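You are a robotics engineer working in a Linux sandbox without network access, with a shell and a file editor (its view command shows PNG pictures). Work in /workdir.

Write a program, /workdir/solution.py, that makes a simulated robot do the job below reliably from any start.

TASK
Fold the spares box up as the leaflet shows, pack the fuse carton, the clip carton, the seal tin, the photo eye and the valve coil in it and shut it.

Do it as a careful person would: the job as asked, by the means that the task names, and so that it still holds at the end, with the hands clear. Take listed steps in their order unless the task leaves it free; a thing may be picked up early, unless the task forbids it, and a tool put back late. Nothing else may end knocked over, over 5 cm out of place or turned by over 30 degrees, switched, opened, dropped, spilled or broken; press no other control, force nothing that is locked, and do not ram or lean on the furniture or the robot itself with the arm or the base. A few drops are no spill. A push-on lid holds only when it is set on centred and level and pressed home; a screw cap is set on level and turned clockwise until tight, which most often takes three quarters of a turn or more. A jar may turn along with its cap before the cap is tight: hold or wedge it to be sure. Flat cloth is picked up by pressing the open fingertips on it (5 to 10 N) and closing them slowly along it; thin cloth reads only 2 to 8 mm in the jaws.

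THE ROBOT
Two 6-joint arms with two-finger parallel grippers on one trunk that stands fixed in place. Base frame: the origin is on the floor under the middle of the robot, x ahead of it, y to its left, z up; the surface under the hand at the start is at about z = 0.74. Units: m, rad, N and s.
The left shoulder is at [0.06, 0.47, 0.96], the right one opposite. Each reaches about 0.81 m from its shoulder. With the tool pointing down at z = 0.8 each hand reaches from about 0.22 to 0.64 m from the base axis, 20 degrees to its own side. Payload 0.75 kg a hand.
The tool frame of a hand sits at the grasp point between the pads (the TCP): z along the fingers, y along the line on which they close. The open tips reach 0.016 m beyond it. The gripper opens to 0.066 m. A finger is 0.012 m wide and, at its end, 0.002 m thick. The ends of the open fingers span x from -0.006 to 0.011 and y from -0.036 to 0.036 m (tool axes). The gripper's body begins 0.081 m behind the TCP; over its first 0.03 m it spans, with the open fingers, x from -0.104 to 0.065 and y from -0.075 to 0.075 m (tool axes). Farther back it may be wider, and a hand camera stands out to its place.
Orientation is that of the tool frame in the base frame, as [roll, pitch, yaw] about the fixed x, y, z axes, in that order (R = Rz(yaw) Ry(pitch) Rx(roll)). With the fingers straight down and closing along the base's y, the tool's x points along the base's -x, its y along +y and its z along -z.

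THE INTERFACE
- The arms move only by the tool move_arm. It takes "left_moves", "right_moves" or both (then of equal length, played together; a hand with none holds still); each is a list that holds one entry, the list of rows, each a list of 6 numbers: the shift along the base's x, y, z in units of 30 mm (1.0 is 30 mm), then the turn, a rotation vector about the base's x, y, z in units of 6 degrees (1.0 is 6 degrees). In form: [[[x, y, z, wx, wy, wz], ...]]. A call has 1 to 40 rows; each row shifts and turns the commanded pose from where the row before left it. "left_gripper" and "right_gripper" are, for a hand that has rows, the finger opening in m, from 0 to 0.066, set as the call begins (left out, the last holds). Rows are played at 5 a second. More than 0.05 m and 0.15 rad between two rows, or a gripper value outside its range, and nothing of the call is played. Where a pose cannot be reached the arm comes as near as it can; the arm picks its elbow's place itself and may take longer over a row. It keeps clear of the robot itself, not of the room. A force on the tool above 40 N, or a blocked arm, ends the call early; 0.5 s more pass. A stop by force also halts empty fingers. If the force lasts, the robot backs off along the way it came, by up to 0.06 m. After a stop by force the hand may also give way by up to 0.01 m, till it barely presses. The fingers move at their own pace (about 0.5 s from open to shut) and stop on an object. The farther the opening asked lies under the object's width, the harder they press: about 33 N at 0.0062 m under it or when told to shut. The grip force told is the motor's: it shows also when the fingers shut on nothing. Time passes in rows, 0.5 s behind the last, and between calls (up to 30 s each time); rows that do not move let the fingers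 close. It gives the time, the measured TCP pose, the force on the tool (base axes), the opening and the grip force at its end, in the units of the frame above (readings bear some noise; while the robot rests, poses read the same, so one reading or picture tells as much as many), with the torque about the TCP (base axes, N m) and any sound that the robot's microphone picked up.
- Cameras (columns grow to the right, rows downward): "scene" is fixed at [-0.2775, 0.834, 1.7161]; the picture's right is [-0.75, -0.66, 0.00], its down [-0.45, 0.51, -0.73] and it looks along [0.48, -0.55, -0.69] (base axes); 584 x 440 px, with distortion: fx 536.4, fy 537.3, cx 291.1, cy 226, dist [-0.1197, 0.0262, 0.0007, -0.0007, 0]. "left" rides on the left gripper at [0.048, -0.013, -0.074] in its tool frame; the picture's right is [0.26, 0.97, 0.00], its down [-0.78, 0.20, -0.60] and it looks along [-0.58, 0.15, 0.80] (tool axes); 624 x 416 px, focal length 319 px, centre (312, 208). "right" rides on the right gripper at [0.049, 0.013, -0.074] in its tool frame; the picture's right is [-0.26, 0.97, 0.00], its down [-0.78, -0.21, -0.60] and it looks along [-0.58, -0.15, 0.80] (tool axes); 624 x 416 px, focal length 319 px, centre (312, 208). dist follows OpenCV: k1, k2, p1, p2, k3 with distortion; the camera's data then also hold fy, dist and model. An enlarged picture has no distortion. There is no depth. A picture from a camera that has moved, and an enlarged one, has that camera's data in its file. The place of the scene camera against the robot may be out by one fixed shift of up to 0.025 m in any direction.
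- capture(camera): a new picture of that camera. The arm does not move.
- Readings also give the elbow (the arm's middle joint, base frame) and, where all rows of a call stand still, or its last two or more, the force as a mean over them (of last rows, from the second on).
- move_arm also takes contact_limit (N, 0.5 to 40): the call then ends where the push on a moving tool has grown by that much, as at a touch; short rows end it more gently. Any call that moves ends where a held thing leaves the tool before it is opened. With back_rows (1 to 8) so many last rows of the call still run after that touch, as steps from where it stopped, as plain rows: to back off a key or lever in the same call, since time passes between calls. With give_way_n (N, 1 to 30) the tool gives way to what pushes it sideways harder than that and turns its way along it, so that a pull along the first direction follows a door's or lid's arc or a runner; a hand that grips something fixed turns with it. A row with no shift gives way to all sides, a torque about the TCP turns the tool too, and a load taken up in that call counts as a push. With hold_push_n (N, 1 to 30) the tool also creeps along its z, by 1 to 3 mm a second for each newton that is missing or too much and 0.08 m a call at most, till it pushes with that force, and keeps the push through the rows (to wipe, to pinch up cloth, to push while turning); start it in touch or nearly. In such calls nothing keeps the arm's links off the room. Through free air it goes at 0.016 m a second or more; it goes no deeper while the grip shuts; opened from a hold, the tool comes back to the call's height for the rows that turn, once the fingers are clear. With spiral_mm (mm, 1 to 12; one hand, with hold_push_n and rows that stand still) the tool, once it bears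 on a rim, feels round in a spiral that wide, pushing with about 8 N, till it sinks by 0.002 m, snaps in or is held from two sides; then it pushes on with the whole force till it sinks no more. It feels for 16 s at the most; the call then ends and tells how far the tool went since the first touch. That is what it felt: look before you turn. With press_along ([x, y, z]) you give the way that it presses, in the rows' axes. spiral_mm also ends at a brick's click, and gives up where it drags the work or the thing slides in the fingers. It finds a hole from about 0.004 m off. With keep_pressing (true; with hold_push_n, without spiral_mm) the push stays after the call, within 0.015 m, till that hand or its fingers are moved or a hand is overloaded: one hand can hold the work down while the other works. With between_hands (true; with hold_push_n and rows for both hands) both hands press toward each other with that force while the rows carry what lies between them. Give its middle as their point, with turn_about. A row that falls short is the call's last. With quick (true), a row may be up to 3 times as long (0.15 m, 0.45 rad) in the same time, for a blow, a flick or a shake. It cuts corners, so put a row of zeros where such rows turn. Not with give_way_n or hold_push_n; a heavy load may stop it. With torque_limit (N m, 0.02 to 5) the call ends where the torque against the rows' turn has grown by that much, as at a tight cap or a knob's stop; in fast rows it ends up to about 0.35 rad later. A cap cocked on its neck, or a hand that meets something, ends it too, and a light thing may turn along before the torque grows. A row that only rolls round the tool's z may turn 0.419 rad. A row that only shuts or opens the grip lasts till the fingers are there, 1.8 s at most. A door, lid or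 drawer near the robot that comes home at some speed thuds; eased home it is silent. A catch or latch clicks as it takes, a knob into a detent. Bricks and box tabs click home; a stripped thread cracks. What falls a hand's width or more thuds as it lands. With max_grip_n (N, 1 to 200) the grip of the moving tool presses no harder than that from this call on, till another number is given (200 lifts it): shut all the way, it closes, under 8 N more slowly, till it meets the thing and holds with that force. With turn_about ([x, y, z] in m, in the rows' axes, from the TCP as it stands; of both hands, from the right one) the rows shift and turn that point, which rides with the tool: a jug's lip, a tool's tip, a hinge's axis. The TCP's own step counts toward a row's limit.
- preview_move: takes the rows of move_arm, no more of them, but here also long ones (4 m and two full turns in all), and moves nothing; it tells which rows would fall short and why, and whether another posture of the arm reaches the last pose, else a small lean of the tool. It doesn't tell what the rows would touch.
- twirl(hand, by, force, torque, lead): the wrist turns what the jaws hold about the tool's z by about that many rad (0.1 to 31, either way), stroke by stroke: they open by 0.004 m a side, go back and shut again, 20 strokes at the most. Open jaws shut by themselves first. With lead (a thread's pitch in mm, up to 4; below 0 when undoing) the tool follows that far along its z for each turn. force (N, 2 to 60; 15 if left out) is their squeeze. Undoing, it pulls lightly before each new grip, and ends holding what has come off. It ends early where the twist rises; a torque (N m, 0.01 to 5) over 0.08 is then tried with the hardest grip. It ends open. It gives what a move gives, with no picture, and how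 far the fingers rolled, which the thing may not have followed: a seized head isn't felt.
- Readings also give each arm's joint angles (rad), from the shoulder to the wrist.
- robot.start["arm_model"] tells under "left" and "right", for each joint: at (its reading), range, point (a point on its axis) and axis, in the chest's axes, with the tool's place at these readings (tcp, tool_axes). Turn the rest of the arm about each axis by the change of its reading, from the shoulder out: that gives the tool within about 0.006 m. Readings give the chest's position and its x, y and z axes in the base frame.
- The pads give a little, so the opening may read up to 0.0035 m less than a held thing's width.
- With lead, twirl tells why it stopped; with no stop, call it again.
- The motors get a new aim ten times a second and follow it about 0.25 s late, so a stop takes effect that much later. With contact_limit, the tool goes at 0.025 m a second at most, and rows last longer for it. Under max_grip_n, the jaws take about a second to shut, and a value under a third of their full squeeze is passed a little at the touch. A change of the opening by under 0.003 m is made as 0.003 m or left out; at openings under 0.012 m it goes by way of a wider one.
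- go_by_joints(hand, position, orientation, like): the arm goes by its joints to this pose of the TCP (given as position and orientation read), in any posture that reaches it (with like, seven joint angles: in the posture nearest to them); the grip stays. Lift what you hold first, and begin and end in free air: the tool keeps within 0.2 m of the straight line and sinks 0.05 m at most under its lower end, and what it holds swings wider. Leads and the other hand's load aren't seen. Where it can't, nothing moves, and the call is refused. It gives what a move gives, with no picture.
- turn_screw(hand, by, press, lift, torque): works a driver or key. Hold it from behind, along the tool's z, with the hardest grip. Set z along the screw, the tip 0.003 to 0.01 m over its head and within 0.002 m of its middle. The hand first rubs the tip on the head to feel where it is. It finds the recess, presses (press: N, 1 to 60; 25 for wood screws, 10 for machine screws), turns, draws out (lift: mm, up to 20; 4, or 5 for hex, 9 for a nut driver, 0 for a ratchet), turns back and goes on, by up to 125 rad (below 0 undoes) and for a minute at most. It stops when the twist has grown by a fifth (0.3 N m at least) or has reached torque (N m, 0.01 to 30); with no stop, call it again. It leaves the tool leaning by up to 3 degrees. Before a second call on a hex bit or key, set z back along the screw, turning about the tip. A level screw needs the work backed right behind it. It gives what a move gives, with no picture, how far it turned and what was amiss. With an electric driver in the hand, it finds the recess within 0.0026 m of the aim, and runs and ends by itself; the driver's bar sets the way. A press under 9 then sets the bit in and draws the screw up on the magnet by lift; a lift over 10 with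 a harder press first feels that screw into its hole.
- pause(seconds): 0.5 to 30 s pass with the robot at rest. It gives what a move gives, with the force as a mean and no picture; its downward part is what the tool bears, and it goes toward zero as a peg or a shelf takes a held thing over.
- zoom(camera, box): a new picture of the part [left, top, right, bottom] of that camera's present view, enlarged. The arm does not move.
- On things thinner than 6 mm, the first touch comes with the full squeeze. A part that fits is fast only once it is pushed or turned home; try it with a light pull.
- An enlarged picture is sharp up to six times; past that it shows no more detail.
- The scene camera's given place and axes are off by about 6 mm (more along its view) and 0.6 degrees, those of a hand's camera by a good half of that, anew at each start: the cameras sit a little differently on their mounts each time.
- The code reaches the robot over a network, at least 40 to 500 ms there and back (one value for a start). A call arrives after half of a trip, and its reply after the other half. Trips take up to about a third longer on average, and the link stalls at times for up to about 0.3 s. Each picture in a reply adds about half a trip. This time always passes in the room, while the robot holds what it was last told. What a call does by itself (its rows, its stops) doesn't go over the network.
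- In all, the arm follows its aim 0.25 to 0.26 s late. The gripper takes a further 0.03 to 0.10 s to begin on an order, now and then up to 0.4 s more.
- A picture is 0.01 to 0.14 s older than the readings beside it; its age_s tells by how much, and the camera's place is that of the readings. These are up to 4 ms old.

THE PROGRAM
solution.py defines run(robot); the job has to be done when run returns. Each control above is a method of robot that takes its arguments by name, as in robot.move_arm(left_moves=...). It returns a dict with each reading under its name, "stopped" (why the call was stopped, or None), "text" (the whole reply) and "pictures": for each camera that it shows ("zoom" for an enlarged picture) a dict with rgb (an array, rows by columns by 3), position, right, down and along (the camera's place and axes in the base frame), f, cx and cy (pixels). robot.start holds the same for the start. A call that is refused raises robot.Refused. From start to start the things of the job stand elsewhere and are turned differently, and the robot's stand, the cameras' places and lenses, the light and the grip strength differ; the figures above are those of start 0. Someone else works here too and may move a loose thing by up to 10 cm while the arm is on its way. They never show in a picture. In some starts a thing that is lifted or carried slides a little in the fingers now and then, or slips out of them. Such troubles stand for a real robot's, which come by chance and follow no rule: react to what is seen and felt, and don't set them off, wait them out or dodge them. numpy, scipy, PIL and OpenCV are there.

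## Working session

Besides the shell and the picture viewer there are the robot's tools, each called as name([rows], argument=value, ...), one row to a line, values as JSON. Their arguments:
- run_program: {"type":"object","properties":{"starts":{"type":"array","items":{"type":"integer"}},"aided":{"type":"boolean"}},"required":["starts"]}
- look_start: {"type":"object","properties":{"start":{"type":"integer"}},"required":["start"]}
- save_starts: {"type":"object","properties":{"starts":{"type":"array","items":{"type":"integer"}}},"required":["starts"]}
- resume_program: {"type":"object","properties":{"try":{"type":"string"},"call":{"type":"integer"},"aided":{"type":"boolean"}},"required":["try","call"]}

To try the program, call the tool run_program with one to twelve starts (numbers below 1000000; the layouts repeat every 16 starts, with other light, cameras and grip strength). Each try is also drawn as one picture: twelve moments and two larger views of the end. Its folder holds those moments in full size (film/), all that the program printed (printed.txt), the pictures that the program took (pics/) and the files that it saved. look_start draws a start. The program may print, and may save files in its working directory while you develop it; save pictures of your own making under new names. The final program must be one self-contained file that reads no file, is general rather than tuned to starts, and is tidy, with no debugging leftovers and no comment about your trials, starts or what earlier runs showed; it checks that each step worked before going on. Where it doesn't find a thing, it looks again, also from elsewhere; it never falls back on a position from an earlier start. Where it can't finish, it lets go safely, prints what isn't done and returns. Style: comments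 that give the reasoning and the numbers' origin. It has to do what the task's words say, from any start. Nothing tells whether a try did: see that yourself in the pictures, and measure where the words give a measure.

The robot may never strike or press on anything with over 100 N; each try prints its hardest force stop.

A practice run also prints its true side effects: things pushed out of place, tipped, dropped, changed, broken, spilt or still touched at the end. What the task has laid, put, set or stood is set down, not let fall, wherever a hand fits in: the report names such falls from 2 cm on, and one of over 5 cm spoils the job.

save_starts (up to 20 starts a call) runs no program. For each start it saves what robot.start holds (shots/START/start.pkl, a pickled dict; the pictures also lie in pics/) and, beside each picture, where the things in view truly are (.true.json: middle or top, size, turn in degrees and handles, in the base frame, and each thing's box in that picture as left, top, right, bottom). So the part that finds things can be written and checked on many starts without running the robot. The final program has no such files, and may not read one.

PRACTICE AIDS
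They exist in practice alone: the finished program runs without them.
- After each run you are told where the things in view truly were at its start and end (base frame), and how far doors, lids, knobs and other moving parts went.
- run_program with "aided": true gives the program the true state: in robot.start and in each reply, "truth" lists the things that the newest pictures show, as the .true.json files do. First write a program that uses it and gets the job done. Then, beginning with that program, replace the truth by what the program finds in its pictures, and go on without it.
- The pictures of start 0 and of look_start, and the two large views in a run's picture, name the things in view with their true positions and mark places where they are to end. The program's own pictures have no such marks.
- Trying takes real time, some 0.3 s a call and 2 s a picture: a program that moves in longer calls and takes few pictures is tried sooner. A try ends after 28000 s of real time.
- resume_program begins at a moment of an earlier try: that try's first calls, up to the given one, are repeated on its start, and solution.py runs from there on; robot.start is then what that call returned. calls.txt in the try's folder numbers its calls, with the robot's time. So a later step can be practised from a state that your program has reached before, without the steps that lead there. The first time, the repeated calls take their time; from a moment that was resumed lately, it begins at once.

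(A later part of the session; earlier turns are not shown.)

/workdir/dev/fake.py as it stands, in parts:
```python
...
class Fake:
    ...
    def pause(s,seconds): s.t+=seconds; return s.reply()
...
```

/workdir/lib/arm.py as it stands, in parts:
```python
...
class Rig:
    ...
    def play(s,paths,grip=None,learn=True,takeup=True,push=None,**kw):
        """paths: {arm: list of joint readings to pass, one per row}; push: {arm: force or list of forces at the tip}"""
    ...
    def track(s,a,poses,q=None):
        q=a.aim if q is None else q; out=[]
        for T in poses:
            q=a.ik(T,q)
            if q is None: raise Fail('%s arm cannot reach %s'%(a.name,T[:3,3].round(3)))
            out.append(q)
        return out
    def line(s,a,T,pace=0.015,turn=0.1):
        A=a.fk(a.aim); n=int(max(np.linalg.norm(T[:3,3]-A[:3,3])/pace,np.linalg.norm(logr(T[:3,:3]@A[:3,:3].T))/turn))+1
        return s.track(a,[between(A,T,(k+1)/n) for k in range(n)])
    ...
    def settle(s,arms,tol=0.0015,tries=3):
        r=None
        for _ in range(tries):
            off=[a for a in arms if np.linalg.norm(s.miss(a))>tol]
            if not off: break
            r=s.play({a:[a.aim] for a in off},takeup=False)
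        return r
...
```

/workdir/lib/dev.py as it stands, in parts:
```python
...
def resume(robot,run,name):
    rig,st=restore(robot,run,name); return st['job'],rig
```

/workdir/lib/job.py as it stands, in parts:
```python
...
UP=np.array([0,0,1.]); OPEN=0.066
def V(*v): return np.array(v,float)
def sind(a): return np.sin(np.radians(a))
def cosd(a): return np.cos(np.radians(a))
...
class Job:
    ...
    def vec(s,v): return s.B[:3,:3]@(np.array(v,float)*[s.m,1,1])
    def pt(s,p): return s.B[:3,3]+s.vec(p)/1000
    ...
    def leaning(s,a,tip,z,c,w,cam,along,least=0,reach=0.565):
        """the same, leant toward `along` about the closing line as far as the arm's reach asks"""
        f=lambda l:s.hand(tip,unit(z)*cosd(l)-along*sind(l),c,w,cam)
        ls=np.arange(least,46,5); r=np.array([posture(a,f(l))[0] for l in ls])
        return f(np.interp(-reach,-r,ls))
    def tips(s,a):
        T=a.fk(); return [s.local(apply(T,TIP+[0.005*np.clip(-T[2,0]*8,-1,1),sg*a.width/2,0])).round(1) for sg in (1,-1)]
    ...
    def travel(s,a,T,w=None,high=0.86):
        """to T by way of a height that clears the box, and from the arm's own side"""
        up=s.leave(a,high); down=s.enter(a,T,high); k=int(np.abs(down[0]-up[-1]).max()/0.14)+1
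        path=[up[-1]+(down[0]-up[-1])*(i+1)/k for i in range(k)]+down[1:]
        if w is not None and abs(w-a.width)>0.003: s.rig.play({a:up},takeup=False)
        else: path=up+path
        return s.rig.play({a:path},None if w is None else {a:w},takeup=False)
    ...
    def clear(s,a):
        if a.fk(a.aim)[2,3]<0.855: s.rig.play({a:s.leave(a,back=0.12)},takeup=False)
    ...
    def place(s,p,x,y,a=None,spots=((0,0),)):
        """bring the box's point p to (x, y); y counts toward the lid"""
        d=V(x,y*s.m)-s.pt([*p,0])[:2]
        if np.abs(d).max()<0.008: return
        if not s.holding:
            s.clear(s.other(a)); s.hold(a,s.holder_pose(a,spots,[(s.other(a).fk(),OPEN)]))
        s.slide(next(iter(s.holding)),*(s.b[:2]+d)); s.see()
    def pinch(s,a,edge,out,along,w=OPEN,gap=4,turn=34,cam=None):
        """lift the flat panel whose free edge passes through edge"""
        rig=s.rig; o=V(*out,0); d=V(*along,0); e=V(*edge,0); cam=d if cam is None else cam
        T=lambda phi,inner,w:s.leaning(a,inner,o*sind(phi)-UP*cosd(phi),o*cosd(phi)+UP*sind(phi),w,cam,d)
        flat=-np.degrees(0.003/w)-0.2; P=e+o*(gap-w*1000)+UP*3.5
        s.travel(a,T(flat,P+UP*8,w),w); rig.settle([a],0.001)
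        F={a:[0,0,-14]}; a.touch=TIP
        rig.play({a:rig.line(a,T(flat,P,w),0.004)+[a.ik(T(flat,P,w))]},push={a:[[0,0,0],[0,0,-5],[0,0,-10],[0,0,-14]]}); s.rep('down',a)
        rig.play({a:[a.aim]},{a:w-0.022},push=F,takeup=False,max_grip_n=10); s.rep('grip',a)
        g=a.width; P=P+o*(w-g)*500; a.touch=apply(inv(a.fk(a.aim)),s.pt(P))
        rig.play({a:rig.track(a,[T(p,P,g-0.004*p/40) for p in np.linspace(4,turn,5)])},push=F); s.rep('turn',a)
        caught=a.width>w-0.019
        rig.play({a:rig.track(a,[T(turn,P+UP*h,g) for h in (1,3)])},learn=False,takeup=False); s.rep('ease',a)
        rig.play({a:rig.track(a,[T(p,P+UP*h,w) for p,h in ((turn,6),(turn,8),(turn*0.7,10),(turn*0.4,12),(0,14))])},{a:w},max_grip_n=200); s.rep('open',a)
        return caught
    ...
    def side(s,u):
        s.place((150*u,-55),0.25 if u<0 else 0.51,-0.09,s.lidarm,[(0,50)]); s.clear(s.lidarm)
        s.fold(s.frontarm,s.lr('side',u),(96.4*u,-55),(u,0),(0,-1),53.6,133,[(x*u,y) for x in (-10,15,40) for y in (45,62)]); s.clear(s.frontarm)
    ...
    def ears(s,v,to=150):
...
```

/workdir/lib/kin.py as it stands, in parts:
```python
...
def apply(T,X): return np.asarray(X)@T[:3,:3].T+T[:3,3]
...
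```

```bash
cd /workdir; cat > solution.py <<'E'
import sys; sys.path.insert(0,'/workdir')
from lib.dev import *
def trial(s,a,edge,out,along,press,sq,df,takeup=True,w=OPEN,gap=4,turn=10):
    rig=s.rig; o=V(*out,0); d=V(*along,0); e=V(*edge,0); cam=d
    T=lambda phi,inner,w:s.leaning(a,inner,o*sind(phi)-UP*cosd(phi),o*cosd(phi)+UP*sind(phi),w,cam,d)
    flat=-np.degrees(0.003/w)+df; P=e+o*(gap-w*1000)+UP*3.5
    if a.fk()[2,3]>0.8: s.travel(a,T(flat,P+UP*8,w),w)
    else: rig.go({a:T(flat,P+UP*8,w)})
    rig.settle([a],0.001)
    F={a:[0,0,-press]}; a.touch=TIP+0
    rig.play({a:rig.line(a,T(flat,P,w),0.004)+[a.ik(T(flat,P,w))]},push={a:np.outer([0,.35,.7,1],F[a])}); f0=rig.last.get(a.name+'_force'); t0=s.tips(a)
    rig.play({a:[a.aim]},{a:w-0.022},push=F,takeup=False,max_grip_n=sq)
    g=a.width; P=P+o*(w-g)*500; a.touch=apply(inv(a.fk(a.aim)),s.pt(P))
    rig.play({a:rig.track(a,[T(p,P,g) for p in (2,turn)])},push=F,takeup=takeup); s.see()
    print(press,sq,df,takeup,'z %.1f %.1f'%(t0[0][2],t0[1][2]),f0,'g %.1f -> %.1f'%(g*1000,a.width*1000),s.tips(a)[0],'ANGLE',s.ang['sideR'])
    rig.play({a:rig.track(a,[T(p,P+UP*h,w) for p,h in ((turn,3),(turn,8),(0,12))])},{a:w},max_grip_n=200); s.see()
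def run(robot):
    j,rig=resume(robot,'023_start2','side1'); R=j.frontarm
    j.place((150,-55),0.51,-0.09); j.clear(j.lidarm); j.ck('far')
    for p in [(14,10,-0.2),(22,10,-0.2),(22,7,-0.2),(14,7,-0.2),(22,10,0.5),(14,10,0.5),(14,7,0.5),(14,10,-0.2,False),(22,7,1.0),(22,5,0.3),(22,14,0.3)]:
        trial(j,R,(150,-55),(1,0),(0,-1),*p)
E
python dev/fake.py | grep -E '!!|margin|Err|sim'
```

```text
sim 76 s, 58 calls, cpu 0.4 s
```

resume_program(try="023_start2", call=76, aided=true)

```text
start 2: the program ran to its end; ended at 313 s after 83 calls; force stops 0; side effects: none; picture: runs/024_start2/film.png
truly, at the start (base frame, m): spares box middle [0.397, -0.009, 0.741], turned 2.0 degrees; fuse carton middle [0.383, -0.287, 0.75], turned -97.0 degrees; spares box inside top [0.397, -0.008, 0.743], turned 2.0 degrees; clip carton middle [0.562, 0.375, 0.75], turned 79.0 degrees; seal tin middle [0.538, -0.311, 0.749], turned -177.0 degrees; photo eye middle [0.584, -0.224, 0.75], turned 178.0 degrees; valve coil middle [0.451, 0.382, 0.751], turned 46.0 degrees; spares box left front ear middle [0.279, -0.122, 0.741], turned to -0.0 degrees (shut 90.0, open 0.0); spares box wall top middle [0.403, -0.147, 0.741], turned to -0.0 degrees (shut 90.0, open 0.0); spares box front wall middle [0.402, -0.117, 0.741], turned to -0.0 degrees (shut 90.0, open 0.0); spares box inner wall middle [0.404, -0.177, 0.741], turned to -0.0 degrees (shut 90.0, open 0.0); spares box left back ear middle [0.27, 0.093, 0.741], turned to 0.0 degrees (shut 90.0, open 0.0); spares box left side middle [0.274, -0.014, 0.741], turned to 0.0 degrees (shut 90.0, open 0.0); spares box back wall middle [0.393, 0.099, 0.741], turned to -0.0 degrees (shut 90.0, open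 0.0); spares box left lid wing middle [0.276, 0.2, 0.741], turned to 0.0 degrees (shut 90.0, open 0.0); spares box lid middle [0.388, 0.202, 0.741], turned to 0.0 degrees (shut 90.0, open 0.0)
truly, at the end (base frame, m): spares box middle [0.342, -0.051, 0.742], turned -1.0 degrees; fuse carton middle [0.383, -0.287, 0.75], turned -97.0 degrees; spares box inside top [0.342, -0.049, 0.743], turned -1.0 degrees; clip carton middle [0.562, 0.375, 0.75], turned 79.0 degrees; seal tin middle [0.538, -0.311, 0.749], turned -177.0 degrees; valve coil middle [0.451, 0.382, 0.751], turned 46.0 degrees; spares box right side middle [0.465, -0.054, 0.742], turned to 0.1 degrees (shut 90.0, open 0.0); spares box right front ear middle [0.463, -0.161, 0.742], turned to 0.0 degrees (shut 90.0, open 0.0); spares box lid middle [0.346, 0.16, 0.741], turned to 0.0 degrees (shut 90.0, open 0.0); spares box front wall middle [0.34, -0.159, 0.742], turned to 0.1 degrees (shut 90.0, open 0.0); spares box back wall middle [0.344, 0.057, 0.741], turned to -0.0 degrees (shut 90.0, open 0.0); spares box right lid wing middle [0.459, 0.161, 0.742], turned to 0.0 degrees (shut 90.0, open 0.0); spares box wall top middle [0.339, -0.189, 0.742], turned to -0.0 degrees (shut 90.0, open 0.0); spares box right back ear middle [0.467, 0.054, 0.742], turned to 0.0 degrees (shut 90.0, open 0.0); spares box lid flap middle [0.349, 0.258, 0.741], turned to 0.0 degrees (shut 90.0, open 0.0); spares box inner wall middle [0.339, -0.219, 0.742], turned to -0.0 degrees (shut 90.0, open 0.0)
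truly, parts that move: spares box left front ear turns from 90 (shut) to 0 (open) degrees: -0 at the start, -0 to -0 on the way, -0 at the end; spares box wall top turns from 90 (shut) to 0 (open) degrees: -0 at the start, -0 to -0 on the way, -0 at the end; spares box front wall turns from 90 (shut) to 0 (open) degrees: -0 at the start, -0 to 0.1 on the way, 0.1 at the end; spares box inner wall turns from 90 (shut) to 0 (open) degrees: -0 at the start, -0 to -0 on the way, -0 at the end; spares box left back ear turns from 90 (shut) to 0 (open) degrees: 0 at the start, 0 to 0 on the way, -0 at the end; spares box left side turns from 90 (shut) to 0 (open) degrees: 0 at the start, 0 to 134 on the way, 77.9 at the end; spares box back wall turns from 90 (shut) to 0 (open) degrees: -0 at the start, -0 to -0 on the way, -0 at the end; spares box left lid wing turns from 90 (shut) to 0 (open) degrees: 0 at the start, 0 to 0 on the way, 0 at the end
slid l [8, 66, 5] w0/26 [3, -3, 7] B=(360, -44, 741, 4, 0)
CKPT 024_start2 far call 79 t 166.1
14 10 -0.2 True z 3.0 0.1 [0.9, -0.6, 16.3] g 58.8 -> 43.7 [ 93.4 -51.    3.3] ANGLE 1.3
22 10 -0.2 True z 3.4 0.1 [-4.5, -3.4, 25.2] g 57.3 -> 54.4 [ 93.3 -52.5   3.1] ANGLE 12.5
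22 7 -0.2 True z 2.6 -0.5 [-0.1, 0.6, 28.2] g 60.7 -> 59.9 [ 87.6 -55.6   3. ] ANGLE 14.1
14 7 -0.2 True z 2.8 -0.3 [-6.8, -6.2, 19.8] g 59.2 -> 46.2 [ 90.3 -54.3   3.9] ANGLE 0.0
22 10 0.5 True z 2.7 -0.1 [3.4, 3.7, 24.5] g 62.2 -> 61.4 [ 86.5 -56.2   3.5] ANGLE 14.5
14 10 0.5 True z 2.7 -0.1 [-5.0, -4.6, 17.4] g 61.1 -> 50.3 [ 89.7 -54.8   3.4] ANGLE 0.0
14 7 0.5 True z 3.1 0.3 [-3.2, -2.8, 19.7] g 60.7 -> 52.9 [ 88.  -55.6   3.2] ANGLE 0.0
14 10 -0.2 False z 3.7 0.3 [-2.5, -1.3, 18.2] g 57.7 -> 44.0 [ 92.6 -55.1   3.4] ANGLE 0.4
22 7 1.0 True z 3.1 1.1 [5.6, 3.2, 31.5] g 62.5 -> 61.8 [ 86.5 -56.2   3.4] ANGLE 14.2
22 5 0.3 True z 2.3 -0.7 [0.1, 1.5, 29.7] g 63.3 -> 46.6 [ 87.8 -56.    2.8] ANGLE 0.0
22 14 0.3 True z 3.3 0.4 [2.9, 2.4, 25.5] g 62.2 -> 48.5 [ 89.4 -54.    3.2] ANGLE 0.1
```

```bash
cd /workdir
python - <<'E'
s=open('lib/job.py').read()
s=s.replace("flat=-np.degrees(0.003/w)-0.2;","flat=-np.degrees(0.003/w)+0.3;")
s=s.replace("F={a:[0,0,-14]}; a.touch=TIP","F={a:-press*UP-3*s.vec(o)}; a.touch=TIP").replace("push={a:[[0,0,0],[0,0,-5],[0,0,-10],[0,0,-14]]}","push={a:np.outer([0,0.35,0.7,1],-press*UP)}")
s=s.replace("turn=34,cam=None):","turn=34,cam=None,press=23,squeeze=9):").replace("max_grip_n=10","max_grip_n=squeeze")
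open('lib/job.py','w').write(s)
E
cat > solution.py <<'E'
import sys; sys.path.insert(0,'/workdir')
from lib.dev import *
def run(robot):
    j,rig=resume(robot,'024_start2','far'); R=j.frontarm
    j.side(1); j.see(shot=True); j.ck('sides')
    j.ears(-1); j.clear(R); j.see(shot=True);  j.ck('fears')
E
python dev/fake.py | grep -E '!!|margin|Err|sim'
```

```text
  holder margin 14 [19. 64.  4.] [  0.47  30.36 -25.87]
  holder margin 24 [-2. 64.  3.] [ 0.48 44.49  5.78]
sim 80 s, 34 calls, cpu 1.2 s
```

resume_program(try="024_start2", call=79, aided=true)

```text
start 2: the program crashed; ended at 194 s after 18 calls; force stops 0; side effects: none; picture: runs/025_start2/film.png
truly, at the start (base frame, m): spares box middle [0.397, -0.009, 0.741], turned 2.0 degrees; fuse carton middle [0.383, -0.287, 0.75], turned -97.0 degrees; spares box inside top [0.397, -0.008, 0.743], turned 2.0 degrees; clip carton middle [0.562, 0.375, 0.75], turned 79.0 degrees; seal tin middle [0.538, -0.311, 0.749], turned -177.0 degrees; photo eye middle [0.584, -0.224, 0.75], turned 178.0 degrees; valve coil middle [0.451, 0.382, 0.751], turned 46.0 degrees; spares box left front ear middle [0.279, -0.122, 0.741], turned to -0.0 degrees (shut 90.0, open 0.0); spares box wall top middle [0.403, -0.147, 0.741], turned to -0.0 degrees (shut 90.0, open 0.0); spares box front wall middle [0.402, -0.117, 0.741], turned to -0.0 degrees (shut 90.0, open 0.0); spares box inner wall middle [0.404, -0.177, 0.741], turned to -0.0 degrees (shut 90.0, open 0.0); spares box left back ear middle [0.27, 0.093, 0.741], turned to 0.0 degrees (shut 90.0, open 0.0); spares box left side middle [0.274, -0.014, 0.741], turned to 0.0 degrees (shut 90.0, open 0.0); spares box back wall middle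 [0.393, 0.099, 0.741], turned to -0.0 degrees (shut 90.0, open 0.0); spares box left lid wing middle [0.276, 0.2, 0.741], turned to 0.0 degrees (shut 90.0, open 0.0); spares box lid middle [0.388, 0.202, 0.741], turned to 0.0 degrees (shut 90.0, open 0.0)
truly, at the end (base frame, m): spares box middle [0.355, -0.044, 0.742], turned 3.0 degrees; fuse carton middle [0.383, -0.287, 0.75], turned -97.0 degrees; spares box inside top [0.355, -0.043, 0.743], turned 3.0 degrees; clip carton middle [0.562, 0.375, 0.75], turned 79.0 degrees; seal tin middle [0.538, -0.311, 0.749], turned -177.0 degrees; photo eye middle [0.584, -0.224, 0.75], turned 178.0 degrees; valve coil middle [0.451, 0.382, 0.751], turned 46.0 degrees; spares box right side middle [0.478, -0.038, 0.742], turned to 0.1 degrees (shut 90.0, open 0.0); spares box right front ear middle [0.483, -0.146, 0.742], turned to 0.0 degrees (shut 90.0, open 0.0); spares box lid middle [0.344, 0.167, 0.741], turned to -0.0 degrees (shut 90.0, open 0.0); spares box front wall middle [0.36, -0.153, 0.742], turned to 0.0 degrees (shut 90.0, open 0.0); spares box back wall middle [0.349, 0.064, 0.742], turned to 0.0 degrees (shut 90.0, open 0.0); spares box right lid wing middle [0.457, 0.175, 0.742], turned to 0.0 degrees (shut 90.0, open 0.0); spares box wall top middle [0.361, -0.182, 0.742], turned to -0.0 degrees (shut 90.0, open 0.0); spares box right back ear middle [0.472, 0.069, 0.742], turned to 0.0 degrees (shut 90.0, open 0.0); spares box lid flap middle [0.34, 0.265, 0.741], turned to 0.0 degrees (shut 90.0, open 0.0)
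truly, parts that move: spares box left front ear turns from 90 (shut) to 0 (open) degrees: -0 at the start, -0 to -0 on the way, -0 at the end; spares box wall top turns from 90 (shut) to 0 (open) degrees: -0 at the start, -0 to -0 on the way, -0 at the end; spares box front wall turns from 90 (shut) to 0 (open) degrees: -0 at the start, -0 to -0 on the way, 0 at the end; spares box inner wall turns from 90 (shut) to 0 (open) degrees: -0 at the start, -0 to -0 on the way, -0 at the end; spares box left back ear turns from 90 (shut) to 0 (open) degrees: 0 at the start, 0 to 0 on the way, -0 at the end; spares box left side turns from 90 (shut) to 0 (open) degrees: 0 at the start, 0 to 78.1 on the way, 77.9 at the end; spares box back wall turns from 90 (shut) to 0 (open) degrees: -0 at the start, -0 to -0 on the way, 0 at the end; spares box left lid wing turns from 90 (shut) to 0 (open) degrees: 0 at the start, 0 to 0 on the way, 0 at the end
down r [88, -56, 3, 154, -56, 0] w66/0 [3, 2, 25] B=(359, -43, 742, 4, 0)
grip r [89, -56, 2, 148, -56, 0] w60/6 [7, 2, 30] 
turn r [87, -52, 4, 123, -53, 28] w43/0 [7, 7, 12] B=(357, -44, 742, 3, 0)
ease r [95, -56, 9, 132, -56, 33] w45/0 [1, 0, -4] 
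open r [93, -59, 18, 159, -59, 19] w66/0 [-7, -8, 1] B=(356, -44, 742, 3, 0)
down r [87, -57, 3, 152, -57, 0] w66/0 [0, 0, 28] 
grip r [87, -57, 3, 152, -57, 0] w64/5 [7, 4, 29] B=(357, -44, 742, 3, 0)
turn r [85, -54, 4, 124, -54, 28] w46/0 [8, 7, 12] B=(355, -44, 742, 3, 0)
ease r [95, -55, 13, 131, -54, 36] w43/0 [-1, 0, -4] 
open r [89, -56, 20, 155, -56, 21] w66/0 [-8, -7, 2] 
Traceback (most recent call last):
  File "solution.py", line 5, in run
    j.side(1); j.see(shot=True); j.ck('sides')
    ~~~~~~^^^
  File "/workdir/lib/job.py", line 131, in side
    s.fold(s.frontarm,s.lr('side',u),(96.4*u,-55),(u,0),(0,-1),53.6,133,[(x*u,y) for x in (-10,15,40) for y in (45,62)]); s.clear(s.frontarm)
    ~~~~~~^^^^^^^^^^^^^^^^^^^^^^^^^^^^^^^^^^^^^^^^^^^^^^^^^^^^^^^^^^^^^^^^^^^^^^^^^^^^^^^^^^^^^^^^^^^^^^^^^^^^^^^^^^^^^^
  File "/workdir/lib/job.py", line 120, in fold
    if s.ang[name]<12: raise Fail('no lift')
                       ^^^^^^^^^^^^^^^^^^^^^
lib.arm.Fail: no lift
```

```bash
cd /workdir; python - <<'E'
s=open('lib/job.py').read()
a=s.index("    def pinch("); b=s.index("        rig.play({a:rig.track(a,[T(p,P,g-")
s=s[:a]+'''    def pinch(s,a,edge,out,along,span=0.058,gap=5,turn=34,cam=None,press=23,squeeze=9):
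        """lift the flat panel whose free edge passes through edge"""
        rig=s.rig; o=V(*out,0); d=V(*along,0); e=V(*edge,0); cam=d if cam is None else cam; w=OPEN
        T=lambda phi,inner,w:s.leaning(a,inner,o*sind(phi)-UP*cosd(phi),o*cosd(phi)+UP*sind(phi),w,cam,d)
        flat=-np.degrees(0.003/span)+0.3; P=e+o*(gap-w*1000)+UP*3.5
        s.travel(a,T(flat,P+UP*8,w),w); rig.settle([a],0.001); a.touch=TIP
        rig.play({a:rig.line(a,T(flat,P,w),0.004)+[a.ik(T(flat,P,w))]},push={a:np.outer([0,0.35,0.7,1],-6*UP)}); s.rep('down',a)
        rig.play({a:[a.aim]},{a:span},push={a:-6*UP},takeup=False); s.rep('meet',a)
        F={a:-press*UP-2*s.vec(o)}
        rig.play({a:[a.aim]*2},push={a:np.outer([0.6,1],F[a])},takeup=False); s.rep('press',a)
        rig.play({a:[a.aim]},{a:span-0.014},push=F,takeup=False,max_grip_n=squeeze); s.rep('grip',a)
        g=a.width; P=P+o*(w-g)*500; a.touch=apply(inv(a.fk(a.aim)),s.pt(P))
'''+s[b:]
s=s.replace("caught=a.width>w-0.019","caught=a.width>span-0.011")
open('lib/job.py','w').write(s)
E
python dev/fake.py | grep -E '!!|margin|Err|sim'
```

```text
  holder margin 14 [19. 64.  4.] [  0.47  30.36 -25.87]
  holder margin 24 [-2. 64.  3.] [ 0.48 44.49  5.78]
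sim 81 s, 36 calls, cpu 1.3 s
```

resume_program(try="024_start2", call=79, aided=true)

```text
start 2: the program crashed; ended at 207 s after 21 calls; force stops 0; side effects: none; picture: runs/026_start2/film.png
truly, at the start (base frame, m): spares box middle [0.397, -0.009, 0.741], turned 2.0 degrees; fuse carton middle [0.383, -0.287, 0.75], turned -97.0 degrees; spares box inside top [0.397, -0.008, 0.743], turned 2.0 degrees; clip carton middle [0.562, 0.375, 0.75], turned 79.0 degrees; seal tin middle [0.538, -0.311, 0.749], turned -177.0 degrees; photo eye middle [0.584, -0.224, 0.75], turned 178.0 degrees; valve coil middle [0.451, 0.382, 0.751], turned 46.0 degrees; spares box left front ear middle [0.279, -0.122, 0.741], turned to -0.0 degrees (shut 90.0, open 0.0); spares box wall top middle [0.403, -0.147, 0.741], turned to -0.0 degrees (shut 90.0, open 0.0); spares box front wall middle [0.402, -0.117, 0.741], turned to -0.0 degrees (shut 90.0, open 0.0); spares box inner wall middle [0.404, -0.177, 0.741], turned to -0.0 degrees (shut 90.0, open 0.0); spares box left back ear middle [0.27, 0.093, 0.741], turned to 0.0 degrees (shut 90.0, open 0.0); spares box left side middle [0.274, -0.014, 0.741], turned to 0.0 degrees (shut 90.0, open 0.0); spares box back wall middle [0.393, 0.099, 0.741], turned to -0.0 degrees (shut 90.0, open 0.0); spares box left lid wing middle [0.276, 0.2, 0.741], turned to 0.0 degrees (shut 90.0, open 0.0); spares box lid middle [0.388, 0.202, 0.741], turned to 0.0 degrees (shut 90.0, open 0.0)
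truly, at the end (base frame, m): spares box middle [0.354, -0.046, 0.742], turned 2.0 degrees; fuse carton middle [0.383, -0.287, 0.75], turned -97.0 degrees; spares box inside top [0.354, -0.044, 0.743], turned 2.0 degrees; clip carton middle [0.562, 0.375, 0.75], turned 79.0 degrees; seal tin middle [0.538, -0.311, 0.749], turned -177.0 degrees; photo eye middle [0.584, -0.224, 0.75], turned 178.0 degrees; valve coil middle [0.451, 0.382, 0.751], turned 46.0 degrees; spares box right side middle [0.477, -0.041, 0.742], turned to 0.1 degrees (shut 90.0, open 0.0); spares box right front ear middle [0.481, -0.148, 0.742], turned to 0.0 degrees (shut 90.0, open 0.0); spares box lid middle [0.345, 0.165, 0.741], turned to -0.0 degrees (shut 90.0, open 0.0); spares box front wall middle [0.358, -0.154, 0.742], turned to 0.0 degrees (shut 90.0, open 0.0); spares box back wall middle [0.35, 0.062, 0.742], turned to 0.0 degrees (shut 90.0, open 0.0); spares box right lid wing middle [0.458, 0.173, 0.742], turned to 0.0 degrees (shut 90.0, open 0.0); spares box right back ear middle [0.472, 0.067, 0.742], turned to 0.0 degrees (shut 90.0, open 0.0); spares box wall top middle [0.359, -0.184, 0.742], turned to -0.0 degrees (shut 90.0, open 0.0); spares box lid flap middle [0.341, 0.264, 0.741], turned to 0.0 degrees (shut 90.0, open 0.0)
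truly, parts that move: spares box left front ear turns from 90 (shut) to 0 (open) degrees: -0 at the start, -0 to -0 on the way, -0 at the end; spares box wall top turns from 90 (shut) to 0 (open) degrees: -0 at the start, -0 to -0 on the way, -0 at the end; spares box front wall turns from 90 (shut) to 0 (open) degrees: -0 at the start, -0 to -0 on the way, 0 at the end; spares box inner wall turns from 90 (shut) to 0 (open) degrees: -0 at the start, -0 to -0 on the way, -0 at the end; spares box left back ear turns from 90 (shut) to 0 (open) degrees: 0 at the start, 0 to 0 on the way, -0 at the end; spares box left side turns from 90 (shut) to 0 (open) degrees: 0 at the start, 0 to 78.1 on the way, 77.9 at the end; spares box back wall turns from 90 (shut) to 0 (open) degrees: -0 at the start, -0 to -0 on the way, 0 at the end; spares box left lid wing turns from 90 (shut) to 0 (open) degrees: 0 at the start, 0 to 0 on the way, 0 at the end
down r [88, -57, 4, 154, -57, 1] w66/0 [-2, -2, 8] B=(359, -43, 742, 4, 0)
meet r [92, -56, 3, 150, -57, 0] w58/1 [-6, -4, 8] B=(360, -44, 742, 4, 0)
press r [92, -56, 2, 150, -56, 0] w58/1 [3, 1, 24] 
grip r [94, -57, 3, 151, -57, 0] w57/6 [10, 6, 24] B=(361, -44, 742, 4, 0)
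turn r [89, -54, 4, 126, -54, 28] w44/0 [8, 6, 11] sideR=1 B=(357, -44, 742, 3, 0)
ease r [95, -54, 12, 133, -54, 37] w46/0 [0, 0, -4] B=(356, -45, 742, 3, 0)
open r [96, -56, 22, 161, -56, 22] w66/0 [-8, -7, 1] 
down r [88, -55, 4, 153, -55, 0] w65/0 [-2, -2, 15] B=(356, -45, 741, 3, 0)
meet r [93, -55, 4, 151, -56, 1] w58/0 [-7, -6, 13] B=(358, -45, 741, 3, 0)
press r [93, -55, 3, 151, -55, 0] w58/0 [10, 6, 29] B=(358, -45, 742, 3, 0)
grip r [94, -56, 3, 151, -56, 0] w57/7 [4, 2, 26] sideR=0 B=(358, -45, 742, 4, 0)
turn r [90, -53, 4, 128, -53, 28] w44/0 [7, 7, 12] B=(355, -46, 742, 2, 0)
ease r [97, -54, 9, 133, -55, 32] w43/0 [0, 1, -3] 
open r [95, -57, 17, 161, -58, 18] w66/0 [-8, -7, 2] B=(354, -46, 742, 2, 0)
Traceback (most recent call last):
  File "solution.py", line 5, in run
    j.side(1); j.see(shot=True); j.ck('sides')
    ~~~~~~^^^
  File "/workdir/lib/job.py", line 133, in side
    s.fold(s.frontarm,s.lr('side',u),(96.4*u,-55),(u,0),(0,-1),53.6,133,[(x*u,y) for x in (-10,15,40) for y in (45,62)]); s.clear(s.frontarm)
    ~~~~~~^^^^^^^^^^^^^^^^^^^^^^^^^^^^^^^^^^^^^^^^^^^^^^^^^^^^^^^^^^^^^^^^^^^^^^^^^^^^^^^^^^^^^^^^^^^^^^^^^^^^^^^^^^^^^^
  File "/workdir/lib/job.py", line 122, in fold
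    if s.ang[name]<12: raise Fail('no lift')
                       ^^^^^^^^^^^^^^^^^^^^^
lib.arm.Fail: no lift
```

```bash
cd /workdir; cat > solution.py <<'E'
import sys; sys.path.insert(0,'/workdir')
from lib.dev import *
def trial(s,a,edge,out,along,press,sq,ff,rows,takeup=True,span=0.058,gap=5,turn=10,wait=0):
    rig=s.rig; o=V(*out,0); d=V(*along,0); e=V(*edge,0); cam=d; w=OPEN
    T=lambda phi,inner,w:s.leaning(a,inner,o*sind(phi)-UP*cosd(phi),o*cosd(phi)+UP*sind(phi),w,cam,d)
    flat=-np.degrees(0.003/span)+0.3; P=e+o*(gap-w*1000)+UP*3.5
    if a.fk()[2,3]>0.8: s.travel(a,T(flat,P+UP*8,w),w)
    else: rig.go({a:T(flat,P+UP*8,w)})
    rig.settle([a],0.001); a.touch=TIP
    rig.play({a:rig.line(a,T(flat,P,w),0.004)+[a.ik(T(flat,P,w))]},push={a:np.outer([0,0.35,0.7,1],-6*UP)})
    rig.play({a:[a.aim]},{a:span},push={a:-6*UP},takeup=False)
    F={a:-press*UP-ff*s.vec(o)}
    rig.play({a:[a.aim]*2},push={a:np.outer([0.6,1],F[a])},takeup=False)
    r=rig.play({a:[a.aim]},{a:span-0.014},push=F,takeup=False,max_grip_n=sq); gf=r.get('right_grip_force')
    g=a.width; P=P+o*(w-g)*500; a.touch=apply(inv(a.fk(a.aim)),s.pt(P))
    r=rig.play({a:rig.track(a,[T(p,P,g) for p in np.linspace(flat,turn,rows+1)[1:]])},push=F,takeup=takeup); s.see()
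    out=[(s.ang['sideR'],round(a.width*1000,1))]
    for _ in range(wait): rig.pause(1); s.see(); out.append((s.ang['sideR'],round(a.width*1000,1)))
    print(press,sq,ff,rows,takeup,'g %.1f'%(g*1000),gf,r.get('right_grip_force'),r.get('right_force'),s.tips(a)[0],out)
    rig.play({a:rig.track(a,[T(p,P+UP*h,w) for p,h in ((turn,3),(turn,8),(0,12))])},{a:w},max_grip_n=200); s.see()
def run(robot):
    j,rig=resume(robot,'024_start2','far'); R=j.frontarm
    t=lambda *p,**k:trial(j,R,(150,-55),(1,0),(0,-1),*p,**k)
    t(23,9,0,5,wait=4); t(23,9,0,2); t(23,9,3,5); t(23,9,3,2); t(23,9,-3,2); t(26,12,0,5,wait=4); t(26,12,0,2); t(26,15,0,5,wait=4); t(18,9,0,5);t(23,9,0,5,False)
    t(24,11,0,12,turn=34,wait=2)
E
python dev/fake.py | grep -E '!!|margin|Err|sim'
```

```text
sim 112 s, 91 calls, cpu 0.9 s
```

resume_program(try="024_start2", call=79, aided=true)

```text
start 2: the program ran to its end; ended at 360 s after 117 calls; force stops 0; side effects: none; picture: runs/027_start2/film.png
truly, at the start (base frame, m): spares box middle [0.397, -0.009, 0.741], turned 2.0 degrees; fuse carton middle [0.383, -0.287, 0.75], turned -97.0 degrees; spares box inside top [0.397, -0.008, 0.743], turned 2.0 degrees; clip carton middle [0.562, 0.375, 0.75], turned 79.0 degrees; seal tin middle [0.538, -0.311, 0.749], turned -177.0 degrees; photo eye middle [0.584, -0.224, 0.75], turned 178.0 degrees; valve coil middle [0.451, 0.382, 0.751], turned 46.0 degrees; spares box left front ear middle [0.279, -0.122, 0.741], turned to -0.0 degrees (shut 90.0, open 0.0); spares box wall top middle [0.403, -0.147, 0.741], turned to -0.0 degrees (shut 90.0, open 0.0); spares box front wall middle [0.402, -0.117, 0.741], turned to -0.0 degrees (shut 90.0, open 0.0); spares box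 inner wall middle [0.404, -0.177, 0.741], turned to -0.0 degrees (shut 90.0, open 0.0); spares box left back ear middle [0.27, 0.093, 0.741], turned to 0.0 degrees (shut 90.0, open 0.0); spares box left side middle [0.274, -0.014, 0.741], turned to 0.0 degrees (shut 90.0, open 0.0); spares box back wall middle [0.393, 0.099, 0.741], turned to -0.0 degrees (shut 90.0, open 0.0); spares box left lid wing middle [0.276, 0.2, 0.741], turned to 0.0 degrees (shut 90.0, open 0.0); spares box lid middle [0.388, 0.202, 0.741], turned to 0.0 degrees (shut 90.0, open 0.0)
truly, at the end (base frame, m): spares box middle [0.329, -0.054, 0.742], turned -3.0 degrees; fuse carton middle [0.383, -0.287, 0.75], turned -97.0 degrees; spares box inside top [0.329, -0.052, 0.743], turned -3.0 degrees; clip carton middle [0.562, 0.375, 0.75], turned 79.0 degrees; seal tin middle [0.538, -0.311, 0.749], turned -177.0 degrees; photo eye middle [0.584, -0.224, 0.75], turned 178.0 degrees; valve coil middle [0.451, 0.382, 0.751], turned 46.0 degrees; spares box right side middle [0.451, -0.061, 0.745], turned to 7.9 degrees (shut 90.0, open 0.0); spares box right front ear middle [0.445, -0.168, 0.745], turned to 0.0 degrees (shut 90.0, open 0.0); spares box lid middle [0.34, 0.157, 0.741], turned to -0.0 degrees (shut 90.0, open 0.0); spares box front wall middle [0.323, -0.162, 0.742], turned to 0.0 degrees (shut 90.0, open 0.0); spares box right lid wing middle [0.453, 0.154, 0.742], turned to 0.0 degrees (shut 90.0, open 0.0); spares box wall top middle [0.321, -0.192, 0.742], turned to 0.0 degrees (shut 90.0, open 0.0); spares box back wall middle [0.335, 0.054, 0.742], turned to 0.0 degrees (shut 90.0, open 0.0); spares box right back ear middle [0.457, 0.047, 0.745], turned to 0.1 degrees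 (shut 90.0, open 0.0); spares box lid flap middle [0.345, 0.255, 0.742], turned to 0.0 degrees (shut 90.0, open 0.0)
truly, parts that move: spares box left front ear turns from 90 (shut) to 0 (open) degrees: -0 at the start, -0 to -0 on the way, -0 at the end; spares box wall top turns from 90 (shut) to 0 (open) degrees: -0 at the start, -0 to -0 on the way, 0 at the end; spares box front wall turns from 90 (shut) to 0 (open) degrees: -0 at the start, -0 to -0 on the way, 0 at the end; spares box inner wall turns from 90 (shut) to 0 (open) degrees: -0 at the start, -0 to -0 on the way, 0 at the end; spares box left back ear turns from 90 (shut) to 0 (open) degrees: 0 at the start, 0 to 0 on the way, -0 at the end; spares box left side turns from 90 (shut) to 0 (open) degrees: 0 at the start, 0 to 78.1 on the way, 77.9 at the end; spares box back wall turns from 90 (shut) to 0 (open) degrees: -0 at the start, -0 to -0 on the way, 0 at the end; spares box left lid wing turns from 90 (shut) to 0 (open) degrees: 0 at the start, 0 to 0 on the way, 0 at the end
23 9 0 5 True g 55.9 8.8 0.1 [5.4, 7.5, 13.7] [ 94.  -49.7   3.7] [(0.9, 45.5), (0.9, 45.5), (0.9, 45.1), (0.9, 45.1), (0.9, 45.1)]
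23 9 0 2 True g 55.5 8.3 8.4 [7.0, 7.8, 14.5] [ 94.4 -53.1   3.2] [(12.5, 53.6)]
23 9 3 5 True g 57.0 8.4 5.4 [8.6, 6.0, 15.2] [ 92.  -55.2   3. ] [(12.7, 56.2)]
23 9 3 2 True g 57.7 9.4 6.2 [8.1, 5.4, 16.4] [ 91.  -56.    3.4] [(13.6, 57.0)]
23 9 -3 2 True g 57.3 6.0 7.6 [5.1, 7.6, 13.6] [ 91.6 -54.5   3.4] [(13.5, 56.2)]
26 12 0 5 True g 58.1 9.7 9.9 [7.9, 7.3, 16.9] [ 90.7 -55.1   3.7] [(13.9, 57.3), (14.1, 57.3), (14.1, 57.3), (14.1, 57.3), (14.1, 57.3)]
26 12 0 2 True g 58.5 9.5 9.7 [6.7, 6.5, 18.0] [ 90.4 -55.8   3.4] [(14.5, 58.1)]
26 15 0 5 True g 54.0 12.4 13.3 [7.4, 7.9, 14.2] [ 98.  -54.6   3.3] [(11.7, 50.0), (11.8, 50.0), (11.8, 50.0), (11.9, 50.0), (11.9, 50.0)]
18 9 0 5 True g 55.5 8.0 0.1 [2.8, 4.1, 9.7] [ 96.2 -53.6   3.6] [(0.5, 44.8)]
23 9 0 5 False g 57.3 6.1 7.9 [8.2, 7.7, 13.4] [ 91.6 -55.    3.5] [(14.3, 57.0)]
24 11 0 12 True g 58.8 9.8 0.1 [4.5, 5.2, 12.2] [ 92.  -55.5   4.3] [(7.9, 42.9), (7.9, 42.9), (7.9, 42.9)]
```

```bash
cd /workdir; ls; wc -l lib/*.py dev/*.py; cat solution.py
```

```text
dev
lib
pics
runs
shots
solution.py
start0
  117 lib/arm.py
   51 lib/boxm.py
   60 lib/calib.py
   34 lib/coll.py
   53 lib/dev.py
   47 lib/fit0.py
  150 lib/job.py
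   42 lib/kin.py
   26 dev/fake.py
   26 dev/geom.py
   19 dev/rect.py
   11 dev/show.py
    9 dev/v1.py
   12 dev/v2.py
   35 dev/v3.py
   21 dev/v4.py
   18 dev/v5.py
   14 dev/v6.py
   11 dev/v7.py
    5 dev/v8.py
  761 total
import sys; sys.path.insert(0,'/workdir')
from lib.dev import *
def trial(s,a,edge,out,along,press,sq,ff,rows,takeup=True,span=0.058,gap=5,turn=10,wait=0):
    rig=s.rig; o=V(*out,0); d=V(*along,0); e=V(*edge,0); cam=d; w=OPEN
    T=lambda phi,inner,w:s.leaning(a,inner,o*sind(phi)-UP*cosd(phi),o*cosd(phi)+UP*sind(phi),w,cam,d)
    flat=-np.degrees(0.003/span)+0.3; P=e+o*(gap-w*1000)+UP*3.5
    if a.fk()[2,3]>0.8: s.travel(a,T(flat,P+UP*8,w),w)
    else: rig.go({a:T(flat,P+UP*8,w)})
    rig.settle([a],0.001); a.touch=TIP
    rig.play({a:rig.line(a,T(flat,P,w),0.004)+[a.ik(T(flat,P,w))]},push={a:np.outer([0,0.35,0.7,1],-6*UP)})
    rig.play({a:[a.aim]},{a:span},push={a:-6*UP},takeup=False)
    F={a:-press*UP-ff*s.vec(o)}
    rig.play({a:[a.aim]*2},push={a:np.outer([0.6,1],F[a])},takeup=False)
    r=rig.play({a:[a.aim]},{a:span-0.014},push=F,takeup=False,max_grip_n=sq); gf=r.get('right_grip_force')
    g=a.width; P=P+o*(w-g)*500; a.touch=apply(inv(a.fk(a.aim)),s.pt(P))
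    r=rig.play({a:rig.track(a,[T(p,P,g) for p in np.linspace(flat,turn,rows+1)[1:]])},push=F,takeup=takeup); s.see()
    out=[(s.ang['sideR'],round(a.width*1000,1))]
    for _ in range(wait): rig.pause(1); s.see(); out.append((s.ang['sideR'],round(a.width*1000,1)))
    print(press,sq,ff,rows,takeup,'g %.1f'%(g*1000),gf,r.get('right_grip_force'),r.get('right_force'),s.tips(a)[0],out)
    rig.play({a:rig.track(a,[T(p,P+UP*h,w) for p,h in ((turn,3),(turn,8),(0,12))])},{a:w},max_grip_n=200); s.see()
def run(robot):
    j,rig=resume(robot,'024_start2','far'); R=j.frontarm
    t=lambda *p,**k:trial(j,R,(150,-55),(1,0),(0,-1),*p,**k)
    t(23,9,0,5,wait=4); t(23,9,0,2); t(23,9,3,5); t(23,9,3,2); t(23,9,-3,2); t(26,12,0,5,wait=4); t(26,12,0,2); t(26,15,0,5,wait=4); t(18,9,0,5);t(23,9,0,5,False)
    t(24,11,0,12,turn=34,wait=2)
```

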